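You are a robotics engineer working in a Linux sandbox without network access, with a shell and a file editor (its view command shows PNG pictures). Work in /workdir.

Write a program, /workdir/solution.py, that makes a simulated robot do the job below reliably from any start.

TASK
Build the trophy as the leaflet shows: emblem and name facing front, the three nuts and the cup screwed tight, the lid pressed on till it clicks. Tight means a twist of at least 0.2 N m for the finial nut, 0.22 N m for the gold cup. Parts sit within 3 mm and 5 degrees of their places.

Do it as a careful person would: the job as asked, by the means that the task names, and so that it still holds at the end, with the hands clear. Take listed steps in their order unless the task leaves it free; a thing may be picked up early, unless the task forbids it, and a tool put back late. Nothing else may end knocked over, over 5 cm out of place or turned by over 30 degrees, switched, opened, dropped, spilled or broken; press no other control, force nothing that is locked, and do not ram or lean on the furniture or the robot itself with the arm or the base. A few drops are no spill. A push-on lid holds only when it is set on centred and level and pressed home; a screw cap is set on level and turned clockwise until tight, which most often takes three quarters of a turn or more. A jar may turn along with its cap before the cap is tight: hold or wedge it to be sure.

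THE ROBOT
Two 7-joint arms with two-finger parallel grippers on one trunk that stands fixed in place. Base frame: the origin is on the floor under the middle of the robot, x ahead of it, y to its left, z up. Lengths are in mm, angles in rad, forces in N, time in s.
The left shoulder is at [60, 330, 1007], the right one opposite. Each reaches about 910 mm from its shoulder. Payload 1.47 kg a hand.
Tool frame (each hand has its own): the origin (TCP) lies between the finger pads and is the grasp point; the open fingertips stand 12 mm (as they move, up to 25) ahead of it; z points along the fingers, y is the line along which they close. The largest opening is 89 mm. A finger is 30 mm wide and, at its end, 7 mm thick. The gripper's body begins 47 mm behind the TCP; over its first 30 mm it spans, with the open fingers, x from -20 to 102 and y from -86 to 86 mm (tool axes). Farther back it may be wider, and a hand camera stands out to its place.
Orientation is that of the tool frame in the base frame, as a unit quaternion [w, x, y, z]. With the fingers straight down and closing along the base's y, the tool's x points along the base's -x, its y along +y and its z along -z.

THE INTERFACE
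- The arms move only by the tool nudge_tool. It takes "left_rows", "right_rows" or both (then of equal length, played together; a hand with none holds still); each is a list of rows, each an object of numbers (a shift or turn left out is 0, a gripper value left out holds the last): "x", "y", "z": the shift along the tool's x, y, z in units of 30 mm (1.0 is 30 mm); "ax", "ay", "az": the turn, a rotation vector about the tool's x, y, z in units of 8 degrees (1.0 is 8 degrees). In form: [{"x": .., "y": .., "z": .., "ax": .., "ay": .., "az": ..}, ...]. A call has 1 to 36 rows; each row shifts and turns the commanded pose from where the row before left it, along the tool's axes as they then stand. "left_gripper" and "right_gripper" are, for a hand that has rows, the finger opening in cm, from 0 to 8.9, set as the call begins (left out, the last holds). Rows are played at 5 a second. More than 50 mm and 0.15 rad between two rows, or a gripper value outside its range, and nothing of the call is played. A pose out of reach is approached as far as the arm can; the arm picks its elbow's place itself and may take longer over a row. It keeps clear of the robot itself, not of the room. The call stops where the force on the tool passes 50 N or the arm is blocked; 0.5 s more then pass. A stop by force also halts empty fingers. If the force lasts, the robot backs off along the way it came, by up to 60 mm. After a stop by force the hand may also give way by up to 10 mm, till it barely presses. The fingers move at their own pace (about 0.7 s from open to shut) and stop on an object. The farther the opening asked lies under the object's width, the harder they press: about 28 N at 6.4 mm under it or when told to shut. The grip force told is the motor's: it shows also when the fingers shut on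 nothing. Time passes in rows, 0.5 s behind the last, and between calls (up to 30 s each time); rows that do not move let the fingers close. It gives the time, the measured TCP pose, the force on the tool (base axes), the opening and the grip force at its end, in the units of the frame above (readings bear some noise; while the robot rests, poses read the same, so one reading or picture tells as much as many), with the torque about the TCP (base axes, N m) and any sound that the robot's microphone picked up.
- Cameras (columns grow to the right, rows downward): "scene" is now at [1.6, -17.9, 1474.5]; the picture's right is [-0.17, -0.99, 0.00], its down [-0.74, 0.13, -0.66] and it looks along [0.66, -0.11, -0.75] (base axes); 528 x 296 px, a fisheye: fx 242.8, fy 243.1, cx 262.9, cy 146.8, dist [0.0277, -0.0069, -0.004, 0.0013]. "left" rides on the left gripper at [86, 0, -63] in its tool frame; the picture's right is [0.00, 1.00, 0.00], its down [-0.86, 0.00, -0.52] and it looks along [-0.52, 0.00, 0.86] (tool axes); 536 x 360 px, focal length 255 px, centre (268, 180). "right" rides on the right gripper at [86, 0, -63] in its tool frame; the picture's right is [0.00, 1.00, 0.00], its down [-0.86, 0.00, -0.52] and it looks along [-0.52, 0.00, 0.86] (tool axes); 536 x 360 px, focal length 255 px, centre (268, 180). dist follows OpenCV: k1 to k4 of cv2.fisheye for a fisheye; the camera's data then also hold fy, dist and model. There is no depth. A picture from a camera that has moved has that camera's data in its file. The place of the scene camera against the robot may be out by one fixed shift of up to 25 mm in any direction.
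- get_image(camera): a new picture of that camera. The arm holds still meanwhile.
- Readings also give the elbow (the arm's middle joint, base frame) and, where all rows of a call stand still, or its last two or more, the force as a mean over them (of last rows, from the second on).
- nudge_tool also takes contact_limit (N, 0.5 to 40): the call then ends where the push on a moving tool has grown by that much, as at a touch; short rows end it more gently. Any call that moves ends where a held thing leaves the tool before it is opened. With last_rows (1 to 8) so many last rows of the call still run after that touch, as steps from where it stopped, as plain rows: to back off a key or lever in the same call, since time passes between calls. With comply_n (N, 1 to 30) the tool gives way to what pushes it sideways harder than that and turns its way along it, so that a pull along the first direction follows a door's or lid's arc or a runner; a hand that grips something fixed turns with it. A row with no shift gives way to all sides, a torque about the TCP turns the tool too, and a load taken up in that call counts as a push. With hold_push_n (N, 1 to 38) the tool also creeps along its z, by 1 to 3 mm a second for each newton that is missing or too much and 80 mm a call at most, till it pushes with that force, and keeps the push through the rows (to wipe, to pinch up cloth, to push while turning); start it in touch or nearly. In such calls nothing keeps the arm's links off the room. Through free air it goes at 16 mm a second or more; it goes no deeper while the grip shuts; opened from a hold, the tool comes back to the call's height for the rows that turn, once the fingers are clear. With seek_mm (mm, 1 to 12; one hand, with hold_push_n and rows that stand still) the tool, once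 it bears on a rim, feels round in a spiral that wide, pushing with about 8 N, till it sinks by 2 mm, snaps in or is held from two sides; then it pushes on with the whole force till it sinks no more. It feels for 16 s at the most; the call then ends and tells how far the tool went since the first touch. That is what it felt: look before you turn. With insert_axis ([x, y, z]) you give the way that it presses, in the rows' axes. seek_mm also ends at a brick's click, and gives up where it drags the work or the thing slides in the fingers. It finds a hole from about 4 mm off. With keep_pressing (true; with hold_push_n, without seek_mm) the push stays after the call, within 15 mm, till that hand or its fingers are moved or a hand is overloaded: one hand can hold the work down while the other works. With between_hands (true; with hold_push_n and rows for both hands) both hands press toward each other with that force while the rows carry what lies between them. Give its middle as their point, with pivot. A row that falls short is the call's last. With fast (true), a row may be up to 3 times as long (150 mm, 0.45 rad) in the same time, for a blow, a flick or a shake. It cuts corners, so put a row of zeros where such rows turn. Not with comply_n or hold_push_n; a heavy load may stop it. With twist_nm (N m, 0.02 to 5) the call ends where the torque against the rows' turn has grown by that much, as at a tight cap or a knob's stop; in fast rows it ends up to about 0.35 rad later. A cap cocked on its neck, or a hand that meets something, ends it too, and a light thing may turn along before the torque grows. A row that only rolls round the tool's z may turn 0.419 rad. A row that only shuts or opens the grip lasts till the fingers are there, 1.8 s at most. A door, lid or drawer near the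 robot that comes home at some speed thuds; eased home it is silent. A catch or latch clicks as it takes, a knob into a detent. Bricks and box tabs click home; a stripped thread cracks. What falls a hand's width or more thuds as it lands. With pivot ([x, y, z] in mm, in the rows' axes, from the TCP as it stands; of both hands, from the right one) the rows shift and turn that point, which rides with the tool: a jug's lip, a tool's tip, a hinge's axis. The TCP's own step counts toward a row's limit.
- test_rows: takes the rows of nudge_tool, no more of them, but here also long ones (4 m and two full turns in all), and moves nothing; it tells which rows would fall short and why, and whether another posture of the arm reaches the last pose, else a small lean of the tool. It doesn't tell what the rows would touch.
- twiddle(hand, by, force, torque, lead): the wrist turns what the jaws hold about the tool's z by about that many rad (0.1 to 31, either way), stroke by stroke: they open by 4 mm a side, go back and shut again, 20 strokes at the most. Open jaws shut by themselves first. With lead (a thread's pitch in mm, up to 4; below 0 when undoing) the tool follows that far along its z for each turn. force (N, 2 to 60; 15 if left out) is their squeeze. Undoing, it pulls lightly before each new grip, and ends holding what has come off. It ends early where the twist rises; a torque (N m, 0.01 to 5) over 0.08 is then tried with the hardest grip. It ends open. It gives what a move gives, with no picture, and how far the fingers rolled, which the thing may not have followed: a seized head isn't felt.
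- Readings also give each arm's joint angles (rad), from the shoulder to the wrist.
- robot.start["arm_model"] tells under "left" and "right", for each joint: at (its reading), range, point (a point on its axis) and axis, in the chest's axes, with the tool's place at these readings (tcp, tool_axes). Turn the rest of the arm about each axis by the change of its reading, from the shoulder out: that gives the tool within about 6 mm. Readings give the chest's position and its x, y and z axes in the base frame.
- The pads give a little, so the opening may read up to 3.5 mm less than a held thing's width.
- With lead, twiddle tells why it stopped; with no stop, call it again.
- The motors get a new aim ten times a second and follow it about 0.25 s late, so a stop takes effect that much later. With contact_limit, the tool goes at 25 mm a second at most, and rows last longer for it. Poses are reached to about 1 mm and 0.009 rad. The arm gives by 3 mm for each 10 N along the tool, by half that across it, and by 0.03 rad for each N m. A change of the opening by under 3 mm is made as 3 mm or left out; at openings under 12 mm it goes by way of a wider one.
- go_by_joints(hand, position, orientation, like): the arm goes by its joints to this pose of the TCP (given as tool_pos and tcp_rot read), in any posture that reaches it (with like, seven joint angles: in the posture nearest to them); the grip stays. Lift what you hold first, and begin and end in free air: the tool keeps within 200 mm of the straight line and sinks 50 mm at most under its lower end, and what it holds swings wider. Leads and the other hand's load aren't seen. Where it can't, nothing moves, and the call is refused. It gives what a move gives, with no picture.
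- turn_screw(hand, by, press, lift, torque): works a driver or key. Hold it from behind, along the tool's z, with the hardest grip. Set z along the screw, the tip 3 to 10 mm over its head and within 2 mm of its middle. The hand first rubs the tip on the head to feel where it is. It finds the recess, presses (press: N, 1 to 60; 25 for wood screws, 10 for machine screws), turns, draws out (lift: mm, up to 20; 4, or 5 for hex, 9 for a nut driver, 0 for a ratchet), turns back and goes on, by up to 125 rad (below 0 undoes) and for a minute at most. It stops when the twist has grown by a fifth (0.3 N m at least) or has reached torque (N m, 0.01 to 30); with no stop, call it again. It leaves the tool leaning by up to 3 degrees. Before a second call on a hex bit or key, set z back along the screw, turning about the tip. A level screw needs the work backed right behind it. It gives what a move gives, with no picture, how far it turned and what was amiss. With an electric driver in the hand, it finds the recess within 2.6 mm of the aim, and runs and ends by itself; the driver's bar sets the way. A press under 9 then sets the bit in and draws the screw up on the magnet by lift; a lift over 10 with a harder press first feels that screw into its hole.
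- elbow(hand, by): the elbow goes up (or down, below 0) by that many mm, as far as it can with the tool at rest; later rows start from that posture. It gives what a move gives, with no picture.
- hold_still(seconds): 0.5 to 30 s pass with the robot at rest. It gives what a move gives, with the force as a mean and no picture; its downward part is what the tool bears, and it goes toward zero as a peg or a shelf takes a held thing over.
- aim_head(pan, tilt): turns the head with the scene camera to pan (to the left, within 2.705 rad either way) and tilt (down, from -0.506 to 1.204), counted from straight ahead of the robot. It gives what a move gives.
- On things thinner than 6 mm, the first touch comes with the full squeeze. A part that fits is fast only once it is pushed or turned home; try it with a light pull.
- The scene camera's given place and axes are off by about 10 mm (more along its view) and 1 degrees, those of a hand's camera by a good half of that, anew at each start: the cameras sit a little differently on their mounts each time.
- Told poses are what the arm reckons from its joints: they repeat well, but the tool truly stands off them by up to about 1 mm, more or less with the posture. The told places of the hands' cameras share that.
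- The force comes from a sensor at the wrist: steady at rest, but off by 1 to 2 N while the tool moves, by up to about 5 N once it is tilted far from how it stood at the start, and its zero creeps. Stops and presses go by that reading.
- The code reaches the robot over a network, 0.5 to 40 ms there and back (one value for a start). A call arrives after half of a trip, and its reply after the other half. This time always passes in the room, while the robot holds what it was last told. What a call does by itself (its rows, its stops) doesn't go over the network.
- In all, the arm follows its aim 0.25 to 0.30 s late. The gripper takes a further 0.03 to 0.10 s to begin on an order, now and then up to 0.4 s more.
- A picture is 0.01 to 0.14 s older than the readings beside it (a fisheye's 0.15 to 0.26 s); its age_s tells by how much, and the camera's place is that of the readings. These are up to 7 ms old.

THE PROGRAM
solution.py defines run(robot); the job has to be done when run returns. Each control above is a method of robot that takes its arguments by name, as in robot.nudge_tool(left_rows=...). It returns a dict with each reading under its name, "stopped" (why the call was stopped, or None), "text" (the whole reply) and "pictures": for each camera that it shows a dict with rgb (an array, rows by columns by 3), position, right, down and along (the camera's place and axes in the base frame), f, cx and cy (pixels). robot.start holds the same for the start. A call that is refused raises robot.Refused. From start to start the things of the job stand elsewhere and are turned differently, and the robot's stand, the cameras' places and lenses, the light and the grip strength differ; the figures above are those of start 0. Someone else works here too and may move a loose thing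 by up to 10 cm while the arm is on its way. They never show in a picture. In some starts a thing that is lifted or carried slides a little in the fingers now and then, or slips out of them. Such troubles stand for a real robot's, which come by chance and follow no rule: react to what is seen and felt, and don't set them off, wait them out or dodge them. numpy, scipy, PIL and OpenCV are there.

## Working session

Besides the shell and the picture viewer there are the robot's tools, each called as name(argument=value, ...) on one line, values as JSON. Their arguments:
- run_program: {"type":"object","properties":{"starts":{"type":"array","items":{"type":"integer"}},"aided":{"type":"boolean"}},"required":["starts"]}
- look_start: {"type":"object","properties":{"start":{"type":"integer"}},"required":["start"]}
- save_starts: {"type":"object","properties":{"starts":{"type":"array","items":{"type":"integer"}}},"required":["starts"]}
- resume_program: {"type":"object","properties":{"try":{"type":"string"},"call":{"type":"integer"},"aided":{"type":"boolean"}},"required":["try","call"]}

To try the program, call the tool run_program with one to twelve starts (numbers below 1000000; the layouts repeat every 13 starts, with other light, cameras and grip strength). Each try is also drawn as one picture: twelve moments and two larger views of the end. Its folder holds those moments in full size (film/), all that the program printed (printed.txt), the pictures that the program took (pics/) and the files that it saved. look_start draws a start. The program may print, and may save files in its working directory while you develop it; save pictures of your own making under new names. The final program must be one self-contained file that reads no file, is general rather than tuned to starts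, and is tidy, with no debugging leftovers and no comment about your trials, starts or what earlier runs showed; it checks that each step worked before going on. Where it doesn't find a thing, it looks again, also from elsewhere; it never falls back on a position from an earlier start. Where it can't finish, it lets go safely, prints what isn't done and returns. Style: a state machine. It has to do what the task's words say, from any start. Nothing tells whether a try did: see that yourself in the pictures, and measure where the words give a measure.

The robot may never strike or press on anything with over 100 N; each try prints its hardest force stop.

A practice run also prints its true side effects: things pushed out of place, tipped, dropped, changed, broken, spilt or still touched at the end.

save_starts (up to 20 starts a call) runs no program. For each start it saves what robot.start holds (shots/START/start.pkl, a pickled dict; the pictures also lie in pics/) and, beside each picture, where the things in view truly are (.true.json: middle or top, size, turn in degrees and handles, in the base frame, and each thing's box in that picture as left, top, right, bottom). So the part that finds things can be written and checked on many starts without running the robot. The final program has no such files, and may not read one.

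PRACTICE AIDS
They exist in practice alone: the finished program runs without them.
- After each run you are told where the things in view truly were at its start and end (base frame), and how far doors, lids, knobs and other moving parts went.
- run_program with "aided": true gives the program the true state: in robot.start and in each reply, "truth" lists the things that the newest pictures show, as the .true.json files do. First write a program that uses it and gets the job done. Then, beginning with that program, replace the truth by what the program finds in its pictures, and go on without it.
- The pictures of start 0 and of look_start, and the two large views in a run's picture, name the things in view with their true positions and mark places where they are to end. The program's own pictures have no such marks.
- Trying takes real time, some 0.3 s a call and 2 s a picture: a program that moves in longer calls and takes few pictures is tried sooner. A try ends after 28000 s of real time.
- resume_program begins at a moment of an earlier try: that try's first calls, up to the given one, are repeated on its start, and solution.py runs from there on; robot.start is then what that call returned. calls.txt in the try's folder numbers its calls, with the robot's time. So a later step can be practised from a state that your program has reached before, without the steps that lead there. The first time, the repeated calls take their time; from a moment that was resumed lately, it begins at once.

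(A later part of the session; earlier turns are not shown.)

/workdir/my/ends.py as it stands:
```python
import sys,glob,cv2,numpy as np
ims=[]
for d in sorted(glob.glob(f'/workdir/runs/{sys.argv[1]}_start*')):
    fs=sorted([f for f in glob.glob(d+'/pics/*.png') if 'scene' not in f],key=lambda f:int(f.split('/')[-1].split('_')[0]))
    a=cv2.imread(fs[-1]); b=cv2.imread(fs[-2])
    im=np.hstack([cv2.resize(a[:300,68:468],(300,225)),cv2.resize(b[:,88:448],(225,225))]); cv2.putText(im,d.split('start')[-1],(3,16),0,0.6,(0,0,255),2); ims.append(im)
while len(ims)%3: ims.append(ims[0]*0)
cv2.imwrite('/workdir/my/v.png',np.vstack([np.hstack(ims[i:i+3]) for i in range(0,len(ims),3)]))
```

View /workdir/my/v.png

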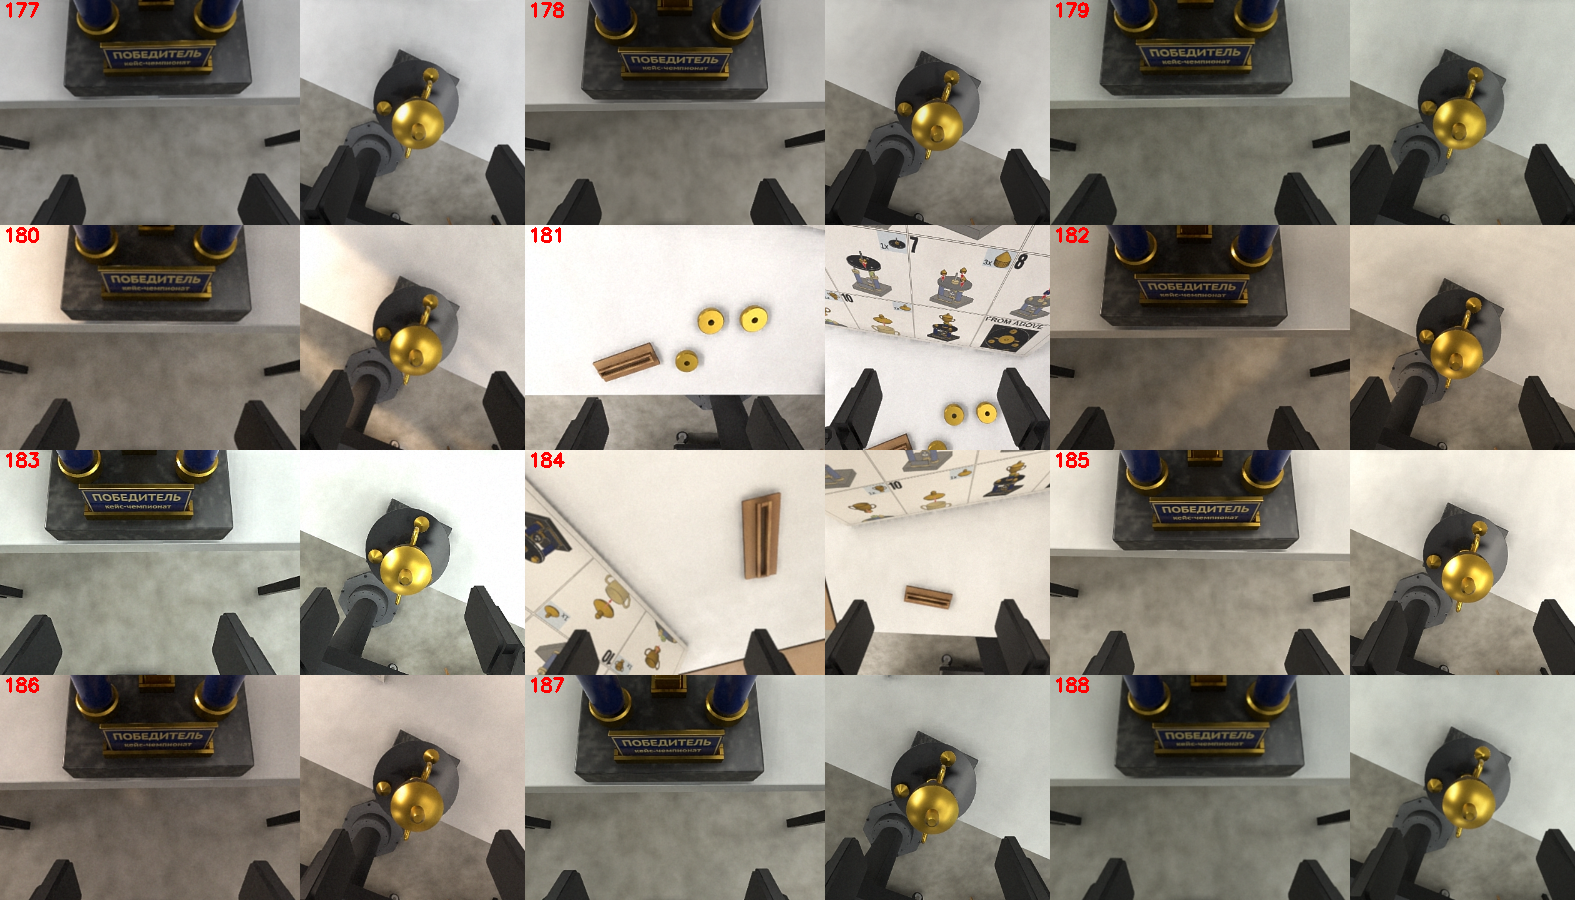

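run_program(starts=[189,190,191,192,193,194,195,196,197,198,199,200])

```text
start 189: the program ran to its end; ended at 1238 s after 653 calls; force stops 0; side effects: none; picture: runs/066_start189/film.png
truly, at the start (base frame, mm): gold ring middle [616.0, 108.0, 746.0], turned -76.0 degrees; gold ring middle [729.0, 113.0, 746.0], turned -81.0 degrees; blue column middle [781.0, 101.0, 775.0], turned -107.0 degrees; gold ring middle [615.0, 192.0, 746.0], turned -88.0 degrees; gold ring middle [684.0, 172.0, 746.0], turned -100.0 degrees; blue column middle [756.0, 182.0, 775.0], turned -78.0 degrees; gold ring middle [669.0, 325.0, 746.0], turned -91.0 degrees; gold ring middle [589.0, 262.0, 746.0], turned -100.0 degrees; green column middle [750.0, 249.0, 775.0], turned -122.0 degrees; emblem medallion middle [694.0, 384.0, 768.0], turned -72.0 degrees; name plate middle [603.0, 384.0, 763.0], turned -90.0 degrees; trophy deck middle [747.0, -217.0, 774.0], turned -83.0 degrees; cup stem middle [618.0, -358.0, 753.0], turned -65.0 degrees; green collar middle [688.0, -347.0, 745.0], turned -105.0 degrees; finial nut middle [615.0, -74.0, 753.0], turned -100.0 degrees; finial nut middle [591.0, -186.0, 753.0], turned -96.0 degrees
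truly, at the end (base frame, mm): gold ring middle [693.0, -56.0, 775.0], turned -95.0 degrees; gold ring middle [692.0, -56.0, 857.0], turned -98.0 degrees; blue column middle [607.0, -6.0, 816.0], turned -95.0 degrees; gold ring middle [606.0, -6.0, 775.0], turned -95.0 degrees; gold ring middle [606.0, -106.0, 775.0], turned -127.0 degrees; blue column middle [606.0, -107.0, 816.0], turned -91.0 degrees; gold ring middle [605.0, -5.0, 857.0], turned -120.0 degrees; gold ring middle [606.0, -106.0, 857.0], turned -145.0 degrees; emblem medallion middle [635.0, -56.0, 797.0], turned -89.0 degrees; name plate middle [562.0, -56.0, 786.0], turned -90.0 degrees; trophy deck middle [635.0, -56.0, 897.0], turned -90.0 degrees; cup stem middle [635.0, -56.0, 900.0], turned -35.0 degrees; finial nut middle [606.0, -6.0, 886.0], turned 120.0 degrees; finial nut middle [693.0, -56.0, 886.0], turned -100.0 degrees; finial nut middle [606.0, -106.0, 886.0], turned -75.0 degrees; gold cup middle [635.0, -56.0, 956.0], turned -35.0 degrees
Fitted: name plate
Fitted: medallion
Fitted: lower rear ring
Fitted: lower right ring
Fitted: lower left ring
Fitted: rear green column
Fitted: right blue column
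Fitted: left blue column
Fitted: upper rear ring
Fitted: upper right ring
Fitted: upper left ring
Fitted: deck
Fitted: rear nut
Fitted: right nut
Fitted: left nut
Fitted: stem
Fitted: collar
Fitted: cup
Fitted: lid
The trophy is built.

start 190: the program ran to its end; ended at 1149 s after 550 calls; force stops 0; side effects: none; picture: runs/066_start190/film.png
truly, at the start (base frame, mm): gold ring middle [601.0, 46.0, 746.0], turned -122.0 degrees; gold ring middle [634.0, 126.0, 746.0], turned -115.0 degrees; blue column middle [735.0, 102.0, 775.0], turned -57.0 degrees; gold ring middle [606.0, 191.0, 746.0], turned -97.0 degrees; gold ring middle [702.0, 193.0, 746.0], turned -101.0 degrees; blue column middle [751.0, 204.0, 775.0], turned -90.0 degrees; gold ring middle [609.0, 273.0, 746.0], turned -78.0 degrees; gold ring middle [692.0, 254.0, 746.0], turned -61.0 degrees; green column middle [745.0, 269.0, 775.0], turned -96.0 degrees; emblem medallion middle [690.0, 351.0, 768.0], turned -94.0 degrees; name plate middle [631.0, 372.0, 763.0], turned -94.0 degrees; trophy deck middle [754.0, -236.0, 774.0], turned -90.0 degrees; cup stem middle [589.0, -347.0, 753.0], turned -90.0 degrees; green collar middle [661.0, -461.0, 745.0], turned -82.0 degrees; finial nut middle [597.0, -34.0, 753.0], turned -94.0 degrees; finial nut middle [600.0, -203.0, 753.0], turned -75.0 degrees
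truly, at the end (base frame, mm): gold ring middle [693.0, -55.0, 775.0], turned -118.0 degrees; gold ring middle [605.0, -105.0, 775.0], turned -150.0 degrees; blue column middle [606.0, -105.0, 816.0], turned -58.0 degrees; gold ring middle [606.0, -5.0, 775.0], turned -108.0 degrees; gold ring middle [693.0, -56.0, 857.0], turned -87.0 degrees; blue column middle [606.0, -5.0, 816.0], turned -90.0 degrees; gold ring middle [606.0, -5.0, 857.0], turned -107.0 degrees; gold ring middle [605.0, -106.0, 857.0], turned -106.0 degrees; emblem medallion middle [634.0, -56.0, 797.0], turned -90.0 degrees; name plate middle [561.0, -56.0, 786.0], turned -90.0 degrees; trophy deck middle [634.0, -56.0, 897.0], turned -90.0 degrees; cup stem middle [635.0, -56.0, 900.0], turned -63.0 degrees; finial nut middle [605.0, -105.0, 886.0], turned -109.0 degrees; finial nut middle [606.0, -5.0, 886.0], turned -176.0 degrees; finial nut middle [693.0, -55.0, 886.0], turned -58.0 degrees; gold cup middle [634.0, -56.0, 956.0], turned 9.0 degrees
Setback: the ring is not where it was
Fitted: name plate
Fitted: medallion
Fitted: lower rear ring
Fitted: lower right ring
Fitted: lower left ring
Fitted: rear green column
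Fitted: right blue column
Fitted: left blue column
Fitted: upper rear ring
Fitted: upper right ring
Fitted: upper left ring
Fitted: deck
Fitted: rear nut
Fitted: right nut
Fitted: left nut
Fitted: stem
Fitted: collar
Fitted: cup
Fitted: lid
The trophy is built.

start 191: the program ran to its end; ended at 1454 s after 674 calls; force stops 0; side effects: none; picture: runs/066_start191/film.png
truly, at the start (base frame, mm): gold ring middle [596.0, 19.0, 746.0], turned -80.0 degrees; gold ring middle [605.0, 101.0, 746.0], turned -59.0 degrees; blue column middle [746.0, 110.0, 775.0], turned -111.0 degrees; gold ring middle [601.0, 164.0, 746.0], turned -108.0 degrees; gold ring middle [703.0, 171.0, 746.0], turned -93.0 degrees; blue column middle [758.0, 174.0, 775.0], turned -113.0 degrees; gold ring middle [606.0, 300.0, 746.0], turned -95.0 degrees; gold ring middle [658.0, 235.0, 746.0], turned -66.0 degrees; green column middle [762.0, 300.0, 775.0], turned -83.0 degrees; emblem medallion middle [678.0, 323.0, 768.0], turned -93.0 degrees; name plate middle [607.0, 396.0, 763.0], turned -104.0 degrees; trophy deck middle [787.0, -233.0, 774.0], turned -99.0 degrees; cup stem middle [579.0, -224.0, 753.0], turned -84.0 degrees; green collar middle [652.0, -276.0, 745.0], turned -99.0 degrees; finial nut middle [609.0, -42.0, 753.0], turned -117.0 degrees; finial nut middle [645.0, -163.0, 753.0], turned -75.0 degrees
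truly, at the end (base frame, mm): gold ring middle [606.0, 0.0, 857.0], turned -172.0 degrees; gold ring middle [692.0, -52.0, 775.0], turned -84.0 degrees; blue column middle [605.0, -101.0, 816.0], turned -89.0 degrees; gold ring middle [605.0, -101.0, 775.0], turned -120.0 degrees; gold ring middle [692.0, -51.0, 857.0], turned -106.0 degrees; blue column middle [605.0, 0.0, 816.0], turned -109.0 degrees; gold ring middle [605.0, -101.0, 857.0], turned -81.0 degrees; gold ring middle [605.0, 0.0, 775.0], turned -107.0 degrees; green column middle [692.0, -51.0, 816.0], turned -69.0 degrees; emblem medallion middle [634.0, -51.0, 797.0], turned -90.0 degrees; name plate middle [561.0, -50.0, 786.0], turned -90.0 degrees; trophy deck middle [634.0, -50.0, 897.0], turned -91.0 degrees; cup stem middle [634.0, -50.0, 900.0], turned -70.0 degrees; green collar middle [634.0, -51.0, 918.0], turned -94.0 degrees; finial nut middle [692.0, -51.0, 886.0], turned -150.0 degrees; finial nut middle [605.0, 0.0, 886.0], turned -72.0 degrees
Setback: the fingers missed the ring
Fitted: name plate
Fitted: medallion
Fitted: lower rear ring
Fitted: lower right ring
Fitted: lower left ring
Fitted: rear green column
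Fitted: right blue column
Setback: the blue column left the fingers
Fitted: left blue column
Fitted: upper rear ring
Fitted: upper right ring
Fitted: upper left ring
Fitted: deck
Fitted: rear nut
Fitted: right nut
Fitted: left nut
Fitted: stem
Fitted: collar
Fitted: cup
Fitted: lid
The trophy is built.

start 192: the program ran to its end; ended at 1202 s after 593 calls; force stops 0; side effects: none; picture: runs/066_start192/film.png
truly, at the start (base frame, mm): gold ring middle [598.0, 15.0, 746.0], turned -85.0 degrees; gold ring middle [596.0, 84.0, 746.0], turned -112.0 degrees; blue column middle [735.0, 125.0, 775.0], turned -120.0 degrees; gold ring middle [660.0, 117.0, 746.0], turned -106.0 degrees; gold ring middle [612.0, 185.0, 746.0], turned -70.0 degrees; blue column middle [796.0, 161.0, 775.0], turned -78.0 degrees; gold ring middle [586.0, 243.0, 746.0], turned -90.0 degrees; gold ring middle [689.0, 285.0, 746.0], turned -126.0 degrees; green column middle [770.0, 281.0, 775.0], turned -66.0 degrees; emblem medallion middle [778.0, 350.0, 768.0], turned -84.0 degrees; name plate middle [608.0, 392.0, 763.0], turned -72.0 degrees; trophy deck middle [755.0, -236.0, 774.0], turned -91.0 degrees; cup stem middle [583.0, -330.0, 753.0], turned -101.0 degrees; green collar middle [642.0, -292.0, 745.0], turned -99.0 degrees; finial nut middle [585.0, -165.0, 753.0], turned -114.0 degrees; finial nut middle [579.0, -219.0, 753.0], turned -100.0 degrees
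truly, at the end (base frame, mm): gold ring middle [695.0, -54.0, 857.0], turned -154.0 degrees; gold ring middle [694.0, -54.0, 775.0], turned -138.0 degrees; blue column middle [607.0, -104.0, 816.0], turned -151.0 degrees; gold ring middle [607.0, -104.0, 775.0], turned -121.0 degrees; gold ring middle [607.0, -3.0, 775.0], turned -61.0 degrees; blue column middle [608.0, -4.0, 816.0], turned -64.0 degrees; gold ring middle [607.0, -104.0, 857.0], turned -120.0 degrees; gold ring middle [608.0, -3.0, 857.0], turned -156.0 degrees; green column middle [694.0, -54.0, 816.0], turned -82.0 degrees; emblem medallion middle [636.0, -54.0, 797.0], turned -91.0 degrees; name plate middle [563.0, -53.0, 786.0], turned -91.0 degrees; trophy deck middle [637.0, -54.0, 897.0], turned -90.0 degrees; cup stem middle [637.0, -54.0, 900.0], turned -72.0 degrees; green collar middle [637.0, -54.0, 918.0], turned -92.0 degrees; finial nut middle [607.0, -3.0, 886.0], turned -139.0 degrees; finial nut middle [694.0, -54.0, 886.0], turned -99.0 degrees
Fitted: name plate
Fitted: medallion
Fitted: lower rear ring
Fitted: lower right ring
Fitted: lower left ring
Fitted: rear green column
Fitted: right blue column
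Fitted: left blue column
Fitted: upper rear ring
Fitted: upper right ring
Fitted: upper left ring
Fitted: deck
Fitted: rear nut
Fitted: right nut
Fitted: left nut
Fitted: stem
Fitted: collar
Fitted: cup
Fitted: lid
The trophy is built.

start 193: the program ran to its end; ended at 1473 s after 766 calls; force stops 0; side effects: none; picture: runs/066_start193/film.png
truly, at the start (base frame, mm): gold ring middle [622.0, 119.0, 746.0], turned -75.0 degrees; gold ring middle [584.0, 13.0, 746.0], turned -80.0 degrees; blue column middle [755.0, 140.0, 775.0], turned -73.0 degrees; gold ring middle [623.0, 184.0, 746.0], turned -99.0 degrees; gold ring middle [699.0, 126.0, 746.0], turned -101.0 degrees; blue column middle [737.0, 204.0, 775.0], turned -103.0 degrees; gold ring middle [592.0, 297.0, 746.0], turned -87.0 degrees; gold ring middle [652.0, 270.0, 746.0], turned -81.0 degrees; green column middle [741.0, 280.0, 775.0], turned -94.0 degrees; emblem medallion middle [750.0, 343.0, 768.0], turned -76.0 degrees; name plate middle [655.0, 363.0, 763.0], turned -99.0 degrees; trophy deck middle [739.0, -240.0, 774.0], turned -88.0 degrees; cup stem middle [582.0, -331.0, 753.0], turned -90.0 degrees; green collar middle [608.0, -414.0, 745.0], turned -74.0 degrees; finial nut middle [607.0, -53.0, 753.0], turned -119.0 degrees; finial nut middle [621.0, -122.0, 753.0], turned -74.0 degrees
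truly, at the end (base frame, mm): blue column middle [605.0, -6.0, 816.0], turned -59.0 degrees; blue column middle [605.0, -106.0, 816.0], turned -118.0 degrees; gold ring middle [605.0, -5.0, 775.0], turned -116.0 degrees; name plate middle [560.0, -55.0, 786.0], turned -90.0 degrees; trophy deck middle [634.0, -55.0, 897.0], turned -90.0 degrees; cup stem middle [634.0, -55.0, 900.0], turned -60.0 degrees; finial nut middle [604.0, -5.0, 886.0], turned -129.0 degrees; finial nut middle [604.0, -106.0, 886.0], turned -128.0 degrees; gold cup middle [634.0, -55.0, 956.0], turned -167.0 degrees; cup lid middle [634.0, -55.0, 1001.0], turned -69.0 degrees; plate holder middle [656.0, 363.0, 747.0], turned -100.0 degrees; leaflet middle [910.0, 345.0, 873.0], turned -85.0 degrees
Setback: the ring left the fingers
Setback: the nut left the fingers
Setback: the nut is not where it was
Fitted: name plate
Fitted: medallion
Fitted: lower rear ring
Fitted: lower right ring
Fitted: lower left ring
Fitted: rear green column
Fitted: right blue column
Fitted: left blue column
Fitted: upper rear ring
Fitted: upper right ring
Fitted: upper left ring
Fitted: deck
Setback: the nut left the fingers
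Fitted: rear nut
Fitted: right nut
Fitted: left nut
Fitted: stem
Fitted: collar
Fitted: cup
Setback: the lid left the fingers
Fitted: lid
The trophy is built.

start 194: the program ran to its end; ended at 1301 s after 605 calls; force stops 1, the hardest at 50 N; side effects: none; picture: runs/066_start194/film.png
truly, at the start (base frame, mm): gold ring middle [627.0, 113.0, 746.0], turned -122.0 degrees; gold ring middle [690.0, 105.0, 746.0], turned -75.0 degrees; blue column middle [757.0, 116.0, 775.0], turned -81.0 degrees; gold ring middle [629.0, 175.0, 746.0], turned -85.0 degrees; gold ring middle [691.0, 191.0, 746.0], turned -91.0 degrees; blue column middle [742.0, 194.0, 775.0], turned -79.0 degrees; gold ring middle [621.0, 281.0, 746.0], turned -90.0 degrees; gold ring middle [688.0, 250.0, 746.0], turned -96.0 degrees; green column middle [759.0, 286.0, 775.0], turned -91.0 degrees; emblem medallion middle [754.0, 369.0, 768.0], turned -79.0 degrees; name plate middle [616.0, 377.0, 763.0], turned -69.0 degrees; trophy deck middle [789.0, -233.0, 774.0], turned -86.0 degrees; cup stem middle [614.0, -360.0, 753.0], turned -87.0 degrees; green collar middle [619.0, -445.0, 745.0], turned -101.0 degrees; finial nut middle [642.0, -158.0, 753.0], turned -88.0 degrees; finial nut middle [639.0, -230.0, 753.0], turned -61.0 degrees
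truly, at the end (base frame, mm): gold ring middle [606.0, -101.0, 775.0], turned -97.0 degrees; gold ring middle [693.0, -50.0, 775.0], turned -94.0 degrees; blue column middle [604.0, 0.0, 816.0], turned -66.0 degrees; gold ring middle [606.0, 0.0, 775.0], turned -102.0 degrees; gold ring middle [605.0, 0.0, 857.0], turned -71.0 degrees; blue column middle [606.0, -101.0, 816.0], turned -79.0 degrees; gold ring middle [605.0, -101.0, 857.0], turned -85.0 degrees; gold ring middle [693.0, -50.0, 857.0], turned -127.0 degrees; emblem medallion middle [635.0, -50.0, 797.0], turned -89.0 degrees; name plate middle [561.0, -51.0, 786.0], turned -90.0 degrees; trophy deck middle [635.0, -50.0, 897.0], turned -90.0 degrees; cup stem middle [635.0, -50.0, 900.0], turned -57.0 degrees; finial nut middle [605.0, 0.0, 886.0], turned 157.0 degrees; finial nut middle [606.0, -101.0, 886.0], turned -64.0 degrees; finial nut middle [692.0, -50.0, 886.0], turned -59.0 degrees; gold cup middle [635.0, -50.0, 956.0], turned -169.0 degrees
Fitted: name plate
Fitted: medallion
Fitted: lower rear ring
Fitted: lower right ring
Fitted: lower left ring
Fitted: rear green column
Fitted: right blue column
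Fitted: left blue column
Setback: the ring left the fingers
Fitted: upper rear ring
Fitted: upper right ring
Setback: the ring left the fingers
Fitted: upper left ring
Fitted: deck
Fitted: rear nut
Fitted: right nut
Fitted: left nut
Fitted: stem
Fitted: collar
Fitted: cup
Fitted: lid
The trophy is built.

start 195: the program ran to its end; ended at 1214 s after 587 calls; force stops 0; side effects: none; picture: runs/066_start195/film.png
truly, at the start (base frame, mm): gold ring middle [610.0, 43.0, 746.0], turned -80.0 degrees; gold ring middle [735.0, 105.0, 746.0], turned -94.0 degrees; blue column middle [805.0, 133.0, 775.0], turned -73.0 degrees; gold ring middle [643.0, 120.0, 746.0], turned -88.0 degrees; gold ring middle [604.0, 177.0, 746.0], turned -105.0 degrees; blue column middle [742.0, 160.0, 775.0], turned -92.0 degrees; gold ring middle [590.0, 259.0, 746.0], turned -96.0 degrees; gold ring middle [687.0, 255.0, 746.0], turned -69.0 degrees; green column middle [768.0, 261.0, 775.0], turned -88.0 degrees; emblem medallion middle [800.0, 346.0, 768.0], turned -120.0 degrees; name plate middle [665.0, 365.0, 763.0], turned -94.0 degrees; trophy deck middle [747.0, -228.0, 774.0], turned -83.0 degrees; cup stem middle [612.0, -295.0, 753.0], turned -101.0 degrees; green collar middle [675.0, -383.0, 745.0], turned -90.0 degrees; finial nut middle [596.0, -123.0, 753.0], turned -65.0 degrees; finial nut middle [594.0, -182.0, 753.0], turned -85.0 degrees
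truly, at the end (base frame, mm): gold ring middle [607.0, -3.0, 775.0], turned -78.0 degrees; blue column middle [607.0, -2.0, 816.0], turned -90.0 degrees; blue column middle [605.0, -103.0, 816.0], turned -122.0 degrees; name plate middle [562.0, -53.0, 786.0], turned -91.0 degrees; trophy deck middle [635.0, -53.0, 897.0], turned -91.0 degrees; cup stem middle [635.0, -53.0, 900.0], turned -72.0 degrees; finial nut middle [605.0, -103.0, 886.0], turned -98.0 degrees; finial nut middle [607.0, -2.0, 886.0], turned -44.0 degrees; gold cup middle [635.0, -53.0, 956.0], turned 7.0 degrees; cup lid middle [635.0, -53.0, 1001.0], turned -89.0 degrees; plate holder middle [666.0, 365.0, 747.0], turned -95.0 degrees
Fitted: name plate
Fitted: medallion
Fitted: lower rear ring
Fitted: lower right ring
Fitted: lower left ring
Fitted: rear green column
Fitted: right blue column
Fitted: left blue column
Fitted: upper rear ring
Fitted: upper right ring
Fitted: upper left ring
Fitted: deck
Fitted: rear nut
Fitted: right nut
Setback: the nut is not where it was
Fitted: left nut
Fitted: stem
Fitted: collar
Fitted: cup
Fitted: lid
The trophy is built.

start 196: the program ran to its end; ended at 1179 s after 551 calls; force stops 0; side effects: none; picture: runs/066_start196/film.png
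truly, at the start (base frame, mm): gold ring middle [595.0, 76.0, 746.0], turned -82.0 degrees; gold ring middle [696.0, 102.0, 746.0], turned -84.0 degrees; blue column middle [620.0, 10.0, 775.0], turned -75.0 degrees; gold ring middle [589.0, 183.0, 746.0], turned -119.0 degrees; gold ring middle [746.0, 229.0, 746.0], turned -105.0 degrees; blue column middle [754.0, 152.0, 775.0], turned -66.0 degrees; gold ring middle [659.0, 322.0, 746.0], turned -79.0 degrees; gold ring middle [686.0, 212.0, 746.0], turned -99.0 degrees; green column middle [773.0, 288.0, 775.0], turned -99.0 degrees; emblem medallion middle [746.0, 370.0, 768.0], turned -83.0 degrees; name plate middle [631.0, 416.0, 763.0], turned -71.0 degrees; trophy deck middle [743.0, -234.0, 774.0], turned -100.0 degrees; cup stem middle [607.0, -342.0, 753.0], turned -104.0 degrees; green collar middle [587.0, -443.0, 745.0], turned -92.0 degrees; finial nut middle [613.0, -156.0, 753.0], turned -103.0 degrees; finial nut middle [605.0, -222.0, 753.0], turned -85.0 degrees
truly, at the end (base frame, mm): gold ring middle [693.0, -52.0, 775.0], turned -153.0 degrees; gold ring middle [606.0, -101.0, 775.0], turned -112.0 degrees; blue column middle [607.0, -1.0, 816.0], turned -69.0 degrees; gold ring middle [607.0, -1.0, 775.0], turned -147.0 degrees; gold ring middle [607.0, -1.0, 857.0], turned -121.0 degrees; blue column middle [606.0, -101.0, 816.0], turned -67.0 degrees; gold ring middle [605.0, -101.0, 857.0], turned -80.0 degrees; gold ring middle [693.0, -52.0, 857.0], turned -115.0 degrees; emblem medallion middle [635.0, -52.0, 797.0], turned -91.0 degrees; name plate middle [562.0, -50.0, 786.0], turned -91.0 degrees; trophy deck middle [636.0, -51.0, 897.0], turned -90.0 degrees; cup stem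 middle [635.0, -51.0, 900.0], turned -77.0 degrees; finial nut middle [607.0, -1.0, 886.0], turned -79.0 degrees; finial nut middle [693.0, -52.0, 886.0], turned -93.0 degrees; finial nut middle [605.0, -101.0, 886.0], turned -96.0 degrees; gold cup middle [636.0, -51.0, 956.0], turned 10.0 degrees
Fitted: name plate
Fitted: medallion
Fitted: lower rear ring
Fitted: lower right ring
Fitted: lower left ring
Fitted: rear green column
Fitted: right blue column
Fitted: left blue column
Fitted: upper rear ring
Fitted: upper right ring
Fitted: upper left ring
Fitted: deck
Fitted: rear nut
Fitted: right nut
Fitted: left nut
Fitted: stem
Fitted: collar
Fitted: cup
Fitted: lid
The trophy is built.

start 197: the program ran to its end; ended at 1136 s after 560 calls; force stops 0; side effects: none; picture: runs/066_start197/film.png
truly, at the start (base frame, mm): gold ring middle [607.0, 58.0, 746.0], turned -99.0 degrees; gold ring middle [632.0, 125.0, 746.0], turned -81.0 degrees; blue column middle [750.0, 144.0, 775.0], turned -92.0 degrees; gold ring middle [695.0, 102.0, 746.0], turned -113.0 degrees; gold ring middle [638.0, 198.0, 746.0], turned -92.0 degrees; blue column middle [756.0, 192.0, 775.0], turned -90.0 degrees; gold ring middle [582.0, 211.0, 746.0], turned -93.0 degrees; gold ring middle [617.0, 285.0, 746.0], turned -78.0 degrees; green column middle [758.0, 262.0, 775.0], turned -78.0 degrees; emblem medallion middle [721.0, 357.0, 768.0], turned -88.0 degrees; name plate middle [655.0, 387.0, 763.0], turned -99.0 degrees; trophy deck middle [763.0, -230.0, 774.0], turned -101.0 degrees; cup stem middle [624.0, -361.0, 753.0], turned -79.0 degrees; green collar middle [648.0, -439.0, 745.0], turned -123.0 degrees; finial nut middle [627.0, -166.0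, 753.0], turned -117.0 degrees; finial nut middle [592.0, -228.0, 753.0], turned -124.0 degrees
truly, at the end (base frame, mm): gold ring middle [605.0, -103.0, 857.0], turned -15.0 degrees; gold ring middle [605.0, -103.0, 775.0], turned -105.0 degrees; blue column middle [606.0, -2.0, 816.0], turned -63.0 degrees; gold ring middle [692.0, -54.0, 775.0], turned -135.0 degrees; gold ring middle [693.0, -53.0, 857.0], turned -103.0 degrees; blue column middle [605.0, -103.0, 816.0], turned 165.0 degrees; gold ring middle [606.0, -3.0, 775.0], turned -102.0 degrees; gold ring middle [606.0, -3.0, 857.0], turned -108.0 degrees; emblem medallion middle [634.0, -53.0, 797.0], turned -90.0 degrees; name plate middle [561.0, -52.0, 786.0], turned -90.0 degrees; trophy deck middle [634.0, -53.0, 897.0], turned -91.0 degrees; cup stem middle [635.0, -54.0, 900.0], turned -49.0 degrees; finial nut middle [606.0, -2.0, 886.0], turned -148.0 degrees; finial nut middle [692.0, -53.0, 886.0], turned -102.0 degrees; finial nut middle [605.0, -103.0, 886.0], turned -67.0 degrees; gold cup middle [634.0, -53.0, 956.0], turned -171.0 degrees
Fitted: name plate
Fitted: medallion
Fitted: lower rear ring
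Fitted: lower right ring
Fitted: lower left ring
Fitted: rear green column
Fitted: right blue column
Fitted: left blue column
Fitted: upper rear ring
Fitted: upper right ring
Fitted: upper left ring
Fitted: deck
Fitted: rear nut
Fitted: right nut
Fitted: left nut
Fitted: stem
Fitted: collar
Fitted: cup
Fitted: lid
The trophy is built.

start 198: the program ran to its end; ended at 1168 s after 561 calls; force stops 0; side effects: none; picture: runs/066_start198/film.png
truly, at the start (base frame, mm): gold ring middle [607.0, 40.0, 746.0], turned -103.0 degrees; gold ring middle [659.0, 108.0, 746.0], turned -112.0 degrees; blue column middle [743.0, 123.0, 775.0], turned -110.0 degrees; gold ring middle [599.0, 121.0, 746.0], turned -98.0 degrees; gold ring middle [608.0, 197.0, 746.0], turned -74.0 degrees; blue column middle [805.0, 119.0, 775.0], turned -118.0 degrees; gold ring middle [614.0, 253.0, 746.0], turned -86.0 degrees; gold ring middle [669.0, 307.0, 746.0], turned -92.0 degrees; green column middle [765.0, 215.0, 775.0], turned -56.0 degrees; emblem medallion middle [782.0, 301.0, 768.0], turned -111.0 degrees; name plate middle [631.0, 409.0, 763.0], turned -68.0 degrees; trophy deck middle [746.0, -222.0, 774.0], turned -88.0 degrees; cup stem middle [624.0, -313.0, 753.0], turned -99.0 degrees; green collar middle [743.0, -349.0, 745.0], turned -113.0 degrees; finial nut middle [603.0, -39.0, 753.0], turned -120.0 degrees; finial nut middle [597.0, -145.0, 753.0], turned -74.0 degrees
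truly, at the end (base frame, mm): gold ring middle [692.0, -50.0, 857.0], turned 173.0 degrees; gold ring middle [692.0, -49.0, 775.0], turned -130.0 degrees; blue column middle [606.0, -100.0, 816.0], turned -140.0 degrees; gold ring middle [605.0, -100.0, 775.0], turned -111.0 degrees; gold ring middle [605.0, 0.0, 775.0], turned -35.0 degrees; blue column middle [605.0, 0.0, 816.0], turned -135.0 degrees; gold ring middle [605.0, -100.0, 857.0], turned -117.0 degrees; gold ring middle [605.0, 0.0, 857.0], turned -122.0 degrees; emblem medallion middle [634.0, -50.0, 797.0], turned -90.0 degrees; name plate middle [560.0, -51.0, 786.0], turned -90.0 degrees; trophy deck middle [634.0, -50.0, 897.0], turned -90.0 degrees; cup stem middle [634.0, -50.0, 900.0], turned -70.0 degrees; finial nut middle [605.0, -100.0, 886.0], turned -132.0 degrees; finial nut middle [605.0, 0.0, 886.0], turned -79.0 degrees; finial nut middle [692.0, -50.0, 886.0], turned -125.0 degrees; gold cup middle [634.0, -50.0, 956.0], turned -170.0 degrees
Fitted: name plate
Fitted: medallion
Fitted: lower rear ring
Fitted: lower right ring
Fitted: lower left ring
Fitted: rear green column
Fitted: right blue column
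Fitted: left blue column
Fitted: upper rear ring
Fitted: upper right ring
Fitted: upper left ring
Fitted: deck
Fitted: rear nut
Fitted: right nut
Fitted: left nut
Fitted: stem
Fitted: collar
Fitted: cup
Fitted: lid
The trophy is built.

start 199: the program ran to its end; ended at 1206 s after 560 calls; force stops 0; side effects: none; picture: runs/066_start199/film.png
truly, at the start (base frame, mm): gold ring middle [629.0, 107.0, 746.0], turned -119.0 degrees; gold ring middle [686.0, 92.0, 746.0], turned -92.0 degrees; blue column middle [622.0, 36.0, 775.0], turned -80.0 degrees; gold ring middle [588.0, 180.0, 746.0], turned -81.0 degrees; gold ring middle [710.0, 180.0, 746.0], turned -83.0 degrees; blue column middle [742.0, 107.0, 775.0], turned -104.0 degrees; gold ring middle [582.0, 265.0, 746.0], turned -91.0 degrees; gold ring middle [744.0, 294.0, 746.0], turned -121.0 degrees; green column middle [761.0, 201.0, 775.0], turned -77.0 degrees; emblem medallion middle [746.0, 365.0, 768.0], turned -71.0 degrees; name plate middle [652.0, 353.0, 763.0], turned -89.0 degrees; trophy deck middle [741.0, -231.0, 774.0], turned -98.0 degrees; cup stem middle [610.0, -336.0, 753.0], turned -75.0 degrees; green collar middle [630.0, -454.0, 745.0], turned -88.0 degrees; finial nut middle [589.0, -143.0, 753.0], turned -79.0 degrees; finial nut middle [608.0, -204.0, 753.0], turned -107.0 degrees
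truly, at the end (base frame, mm): gold ring middle [691.0, -56.0, 775.0], turned -143.0 degrees; gold ring middle [604.0, -6.0, 775.0], turned 6.0 degrees; blue column middle [604.0, -6.0, 816.0], turned -65.0 degrees; gold ring middle [604.0, -106.0, 775.0], turned -118.0 degrees; gold ring middle [691.0, -56.0, 857.0], turned -101.0 degrees; blue column middle [604.0, -106.0, 816.0], turned -132.0 degrees; gold ring middle [605.0, -107.0, 857.0], turned -136.0 degrees; gold ring middle [605.0, -6.0, 857.0], turned -150.0 degrees; emblem medallion middle [633.0, -56.0, 797.0], turned -90.0 degrees; name plate middle [561.0, -55.0, 786.0], turned -90.0 degrees; trophy deck middle [634.0, -57.0, 897.0], turned -91.0 degrees; cup stem middle [634.0, -56.0, 900.0], turned -44.0 degrees; finial nut middle [604.0, -106.0, 886.0], turned -111.0 degrees; finial nut middle [605.0, -6.0, 886.0], turned 151.0 degrees; finial nut middle [691.0, -56.0, 886.0], turned -79.0 degrees; gold cup middle [634.0, -57.0, 956.0], turned 10.0 degrees
Fitted: name plate
Fitted: medallion
Fitted: lower rear ring
Fitted: lower right ring
Fitted: lower left ring
Fitted: rear green column
Fitted: right blue column
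Fitted: left blue column
Fitted: upper rear ring
Fitted: upper right ring
Fitted: upper left ring
Fitted: deck
Fitted: rear nut
Fitted: right nut
Fitted: left nut
Fitted: stem
Fitted: collar
Fitted: cup
Fitted: lid
The trophy is built.

start 200: the program ran to its end; ended at 1543 s after 653 calls; force stops 0; side effects: none; picture: runs/066_start200/film.png
truly, at the start (base frame, mm): gold ring middle [603.0, 39.0, 746.0], turned -82.0 degrees; gold ring middle [629.0, 107.0, 746.0], turned -109.0 degrees; blue column middle [734.0, 136.0, 775.0], turned -103.0 degrees; gold ring middle [604.0, 183.0, 746.0], turned -89.0 degrees; gold ring middle [672.0, 173.0, 746.0], turned -83.0 degrees; blue column middle [745.0, 195.0, 775.0], turned -102.0 degrees; gold ring middle [616.0, 294.0, 746.0], turned -82.0 degrees; gold ring middle [614.0, 239.0, 746.0], turned -91.0 degrees; green column middle [739.0, 284.0, 775.0], turned -100.0 degrees; emblem medallion middle [698.0, 376.0, 768.0], turned -84.0 degrees; name plate middle [609.0, 385.0, 763.0], turned -110.0 degrees; trophy deck middle [782.0, -225.0, 774.0], turned -83.0 degrees; cup stem middle [628.0, -327.0, 753.0], turned -106.0 degrees; green collar middle [607.0, -445.0, 745.0], turned -96.0 degrees; finial nut middle [598.0, -131.0, 753.0], turned -113.0 degrees; finial nut middle [652.0, -179.0, 753.0], turned -93.0 degrees
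truly, at the end (base frame, mm): gold ring middle [605.0, -1.0, 857.0], turned -100.0 degrees; gold ring middle [691.0, -52.0, 775.0], turned -139.0 degrees; blue column middle [603.0, -101.0, 816.0], turned -87.0 degrees; gold ring middle [605.0, -1.0, 775.0], turned -44.0 degrees; gold ring middle [602.0, -101.0, 775.0], turned -103.0 degrees; blue column middle [604.0, 0.0, 816.0], turned -100.0 degrees; gold ring middle [603.0, -101.0, 857.0], turned -83.0 degrees; gold ring middle [690.0, -52.0, 857.0], turned -61.0 degrees; emblem medallion middle [633.0, -52.0, 797.0], turned -90.0 degrees; name plate middle [560.0, -50.0, 786.0], turned -91.0 degrees; trophy deck middle [633.0, -51.0, 897.0], turned -91.0 degrees; cup stem middle [633.0, -51.0, 900.0], turned -78.0 degrees; finial nut middle [603.0, -101.0, 886.0], turned -113.0 degrees; finial nut middle [604.0, -1.0, 886.0], turned -94.0 degrees; finial nut middle [691.0, -52.0, 886.0], turned -15.0 degrees; gold cup middle [633.0, -51.0, 956.0], turned 7.0 degrees
Fitted: name plate
Fitted: medallion
Fitted: lower rear ring
Fitted: lower right ring
Fitted: lower left ring
Fitted: rear green column
Fitted: right blue column
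Fitted: left blue column
Setback: the left arm did not get where it was sent: out of reach
Fitted: upper rear ring
Fitted: upper right ring
Fitted: upper left ring
Fitted: deck
Fitted: rear nut
Fitted: right nut
Fitted: left nut
Fitted: stem
Fitted: collar
Fitted: cup
Fitted: lid
The trophy is built.
```

```bash
cd /workdir; cmp solution.py my/final_h.py && echo same; cd runs/066_start189; python3 - <<'EOF'
C=[l.split() for l in open('calls.txt') if l[0].isdigit()]
last=max(i for i,c in enumerate(C) if c[3]=='twiddle')
s=''
for i in range(last+1,len(C)):
    c=C[i]
    s+= '\n[%s pic] '%c[0] if c[3]=='get_image' else '%.1f '%(float(c[1])-float(C[i-1][1]))
print(s)
EOF
ls pics | grep png | tail -24 | tr '\n' ' '; cd /workdir; python3 my/ends.py 066
```

```text
same
1.3 0.9 3.3 
[389 pic] 3.5 
[391 pic] 0.8 2.1 1.2 2.0 4.5 0.8 0.7 0.7 0.7 2.8 0.7 3.1 0.9 1.4 1.1 
[407 pic] 3.3 
[409 pic] 0.8 2.1 1.1 1.3 4.2 0.7 0.9 2.7 0.8 1.5 0.9 1.3 1.1 
[423 pic] 3.9 
[425 pic] 1.0 2.2 1.4 1.3 2.1 
[431 pic] 1.4 2.7 0.9 1.3 2.9 
[437 pic] 4.0 
[439 pic] 3.8 
[441 pic] 7.1 
[443 pic] 1.0 2.1 0.9 1.5 6.7 
[449 pic] 1.0 3.0 0.7 2.9 0.7 0.7 3.6 1.4 4.7 3.2 1.4 8.9 3.9 1.5 8.7 3.5 1.6 9.5 3.7 1.4 9.3 4.0 1.4 9.0 3.9 1.6 8.9 3.6 1.6 8.9 1.0 1.5 0.7 0.7 0.7 0.8 0.7 0.7 0.7 0.8 0.7 0.7 0.7 1.1 1.0 1.9 
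[496 pic] 0.8 
[498 pic] 2.4 1.6 0.9 0.7 0.7 0.7 1.4 0.9 2.2 
[508 pic] 4.1 1.5 2.2 0.9 1.5 1.8 2.8 
[516 pic] 0.8 
[518 pic] 2.3 1.6 1.2 0.8 0.7 3.9 1.5 1.7 0.9 1.6 0.7 0.7 0.7 0.8 0.7 0.7 0.7 1.0 0.9 4.0 
[539 pic] 0.8 
[541 pic] 2.5 1.5 1.4 0.7 0.8 0.7 1.8 0.9 2.2 
[551 pic] 4.0 1.5 2.1 0.7 1.6 1.7 2.7 
[559 pic] 0.9 
[561 pic] 2.2 1.6 1.6 0.7 0.7 3.1 1.5 2.0 0.9 1.8 0.8 0.7 0.7 0.8 0.7 0.7 0.7 0.7 0.7 1.0 0.9 3.8 
[584 pic] 0.8 
[586 pic] 2.5 1.5 1.7 0.7 0.7 0.7 1.4 0.9 2.2 
[596 pic] 3.9 1.6 2.3 0.7 1.6 1.6 2.8 
[604 pic] 0.8 
[606 pic] 2.2 1.5 1.0 0.7 0.7 3.5 1.5 1.8 0.9 1.5 0.7 0.7 0.7 0.8 0.7 0.7 0.7 0.8 0.9 0.9 4.0 
[628 pic] 4.9 
[630 pic] 1.0 2.3 1.4 1.4 6.1 0.7 0.7 0.8 0.8 3.6 0.7 0.8 0.7 0.7 0.9 1.3 1.0 1.1 
[649 pic] 3.3 1.1 
[652 pic] 5.0 
487_right.png 489_right.png 491_right.png 494_right.png 500_right.png 549_right.png 551_right.png 562_right.png 570_right.png 572_right.png 593_right.png 595_right.png 606_right.png 614_right.png 616_right.png 639_right.png 641_right.png 652_right.png 660_right.png 662_right.png 684_right.png 686_right.png 706_right.png 709_right.png 
```

View /workdir/my/v.png

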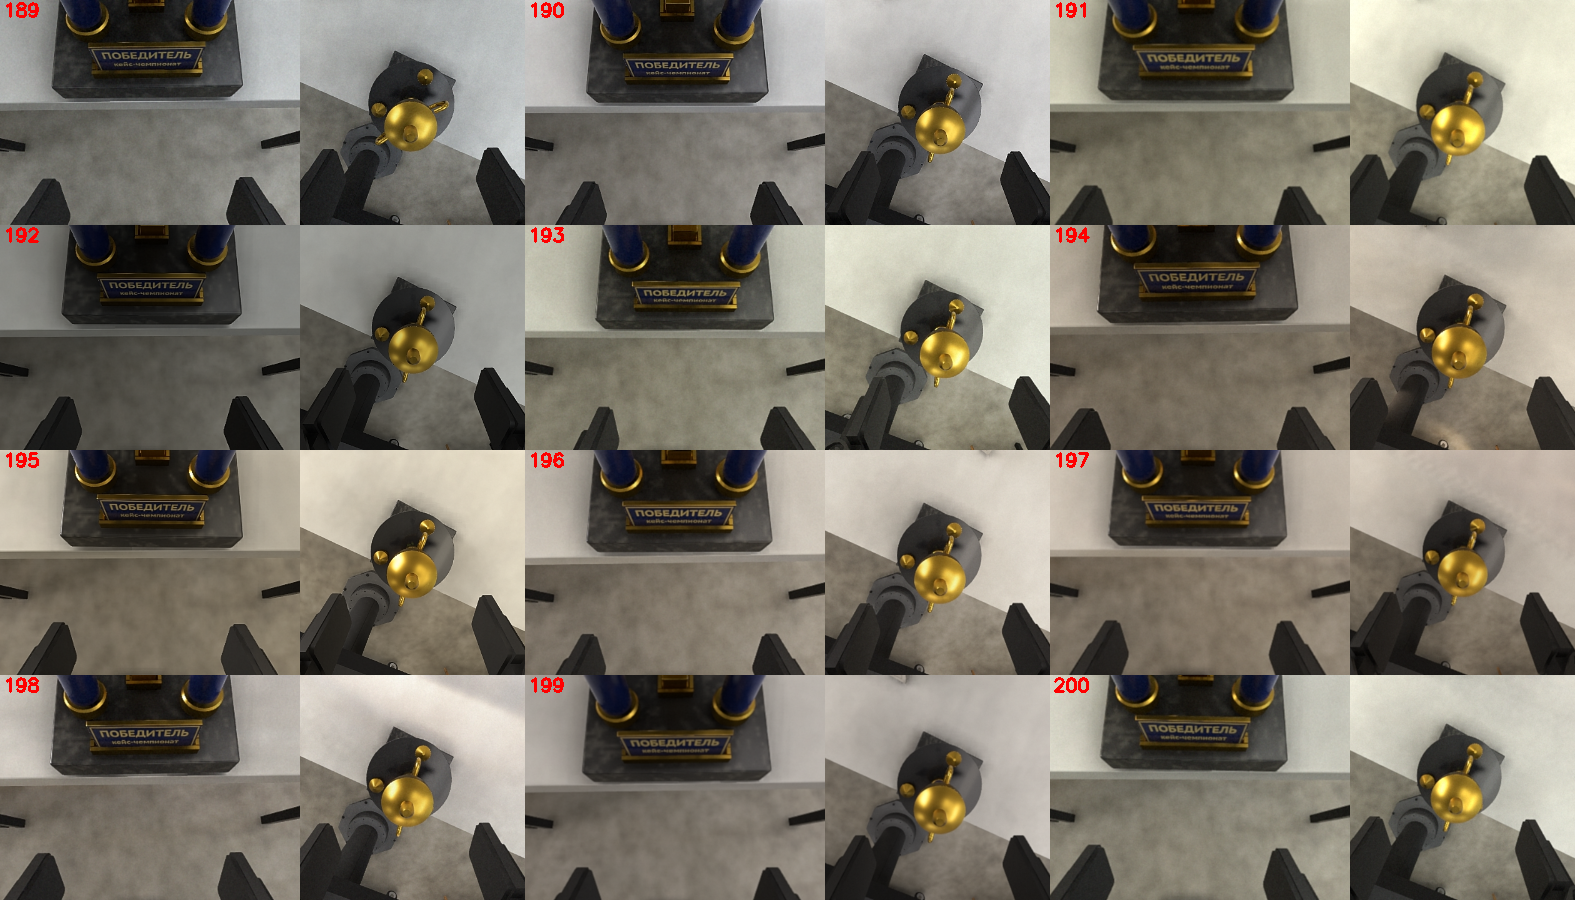

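```bash
cd /workdir/runs; cat > ../my/seq.py <<'EOF'
import sys
d=sys.argv[1]; C=[l.split() for l in open(f'/workdir/runs/{d}/calls.txt') if l[0].isdigit()]
a,b=int(sys.argv[2]),int(sys.argv[3]); a%=len(C); s=d
for i in range(a,min(b,len(C))):
    c=C[i]
    s+= '\n[%s pic] '%c[0] if c[3]=='get_image' else '%s%.1f '%('' if c[3][0]=='n' else c[3][:2],float(c[1])-float(C[i-1][1]))
print(s)
EOF
for s in 190 194 196 200; do python3 ../my/seq.py 066_start$s -48 999; done; python3 - <<'EOF'
for s in 194,200:
    C=[l.split() for l in open(f'/workdir/runs/066_start{s}/calls.txt') if l[0].isdigit()]
    print(s,[(c[0],c[3][:2],round(float(c[1])-float(p[1]),1)) for p,c in zip(C,C[1:]) if float(c[1])-float(p[1])>9.6 or c[3][:2] in('go','tw')])
EOF
python3 ../my/seq.py 066_start200 205 300
```

```text
066_start1903.6 1.5 9.3 3.7 1.5 5.9 0.9 1.6 0.7 0.8 0.7 0.8 0.7 0.8 0.7 0.8 0.8 0.7 0.8 0.9 1.0 1.3 
[525 pic] 4.6 
[527 pic] 1.0 2.1 1.2 1.4 6.4 0.8 3.3 0.7 0.8 0.7 0.8 0.7 0.8 0.7 1.0 1.1 1.0 1.9 
[546 pic] 4.0 1.2 
[549 pic] 5.0 
066_start1949.0 3.5 1.5 7.9 3.2 1.5 8.1 4.0 1.4 8.1 0.9 1.5 0.7 0.8 0.7 0.7 0.7 0.8 0.7 0.7 1.1 1.0 1.9 
[581 pic] 4.5 
[583 pic] 0.8 2.2 0.9 1.5 6.1 0.7 0.8 4.1 0.7 0.7 0.7 0.8 0.7 0.9 0.9 1.0 1.1 
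[601 pic] 3.2 1.2 
[604 pic] 5.0 
066_start1963.2 1.6 9.1 3.4 1.4 6.2 1.0 1.5 0.7 0.8 0.7 0.7 0.8 0.7 0.8 0.7 0.8 0.7 0.8 0.7 0.8 0.7 0.9 1.0 1.1 
[529 pic] 4.4 
[531 pic] 0.8 2.3 1.5 1.3 6.4 0.8 4.2 0.7 0.7 0.8 0.7 1.0 0.9 0.9 1.2 
[547 pic] 3.2 1.1 
[550 pic] 5.2 
066_start200
[606 pic] 0.9 
[608 pic] 2.7 1.6 1.8 0.7 0.8 3.2 1.5 6.6 1.0 1.6 0.8 0.7 0.8 0.8 0.8 0.8 0.7 0.8 0.8 0.8 1.2 1.0 1.4 
[632 pic] 4.7 
[634 pic] 1.0 2.2 1.0 1.3 6.3 0.7 4.3 0.8 0.7 0.8 0.8 1.0 1.0 1.2 
[649 pic] 3.2 1.3 
[652 pic] 4.9 
194 [('2', 'go', 3.0), ('28', 'nu', 13.6), ('393', 'tw', 7.2), ('394', 'tw', 7.6), ('395', 'tw', 20.2), ('428', 'tw', 6.9), ('429', 'tw', 14.1), ('430', 'tw', 13.6), ('431', 'tw', 13.8), ('432', 'tw', 20.1), ('433', 'tw', 6.3), ('470', 'tw', 7.6), ('471', 'tw', 13.2), ('472', 'tw', 7.0), ('473', 'tw', 7.5), ('474', 'tw', 12.2), ('475', 'tw', 6.0)]
200 [('2', 'go', 3.1), ('28', 'nu', 14.6), ('175', 'nu', 21.8), ('257', 'nu', 19.0), ('362', 'nu', 19.0), ('412', 'tw', 7.4), ('413', 'tw', 7.1), ('414', 'tw', 27.9), ('415', 'tw', 13.6), ('416', 'tw', 20.7), ('417', 'tw', 6.2), ('451', 'tw', 7.1), ('452', 'tw', 7.1), ('453', 'tw', 22.2), ('454', 'tw', 14.8), ('455', 'tw', 20.4), ('456', 'tw', 6.3), ('489', 'tw', 14.7), ('490', 'tw', 13.6), ('491', 'tw', 14.8), ('492', 'tw', 14.6), ('493', 'tw', 21.7), ('494', 'tw', 6.2), ('543', 'go', 2.7)]
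066_start2003.6 
[207 pic] 1.2 2.8 0.8 7.2 1.0 2.2 1.1 
[215 pic] 2.5 
[217 pic] 1.1 2.2 1.7 1.4 2.8 
[223 pic] 1.1 2.8 0.7 7.2 1.0 2.2 2.0 
[231 pic] 3.6 
[233 pic] 1.1 2.4 1.5 2.2 3.0 
[239 pic] 1.1 2.7 0.8 7.2 1.0 2.2 1.4 
[247 pic] 3.7 
[249 pic] 1.0 2.2 1.8 1.8 4.0 1.0 2.7 19.0 1.4 1.4 1.0 3.7 
[262 pic] 2.4 
[264 pic] 2.7 
[266 pic] 4.8 
[268 pic] 2.8 
[270 pic] 1.7 
[272 pic] 2.4 1.9 
[275 pic] 2.4 
[277 pic] 2.7 
[279 pic] 4.9 
[281 pic] 2.6 
[283 pic] 1.7 
[285 pic] 3.1 3.6 
[288 pic] 3.9 
[290 pic] 3.8 
[292 pic] 2.7 
[294 pic] 3.9 
[296 pic] 3.9 
[298 pic] 4.6 
[300 pic] 
```

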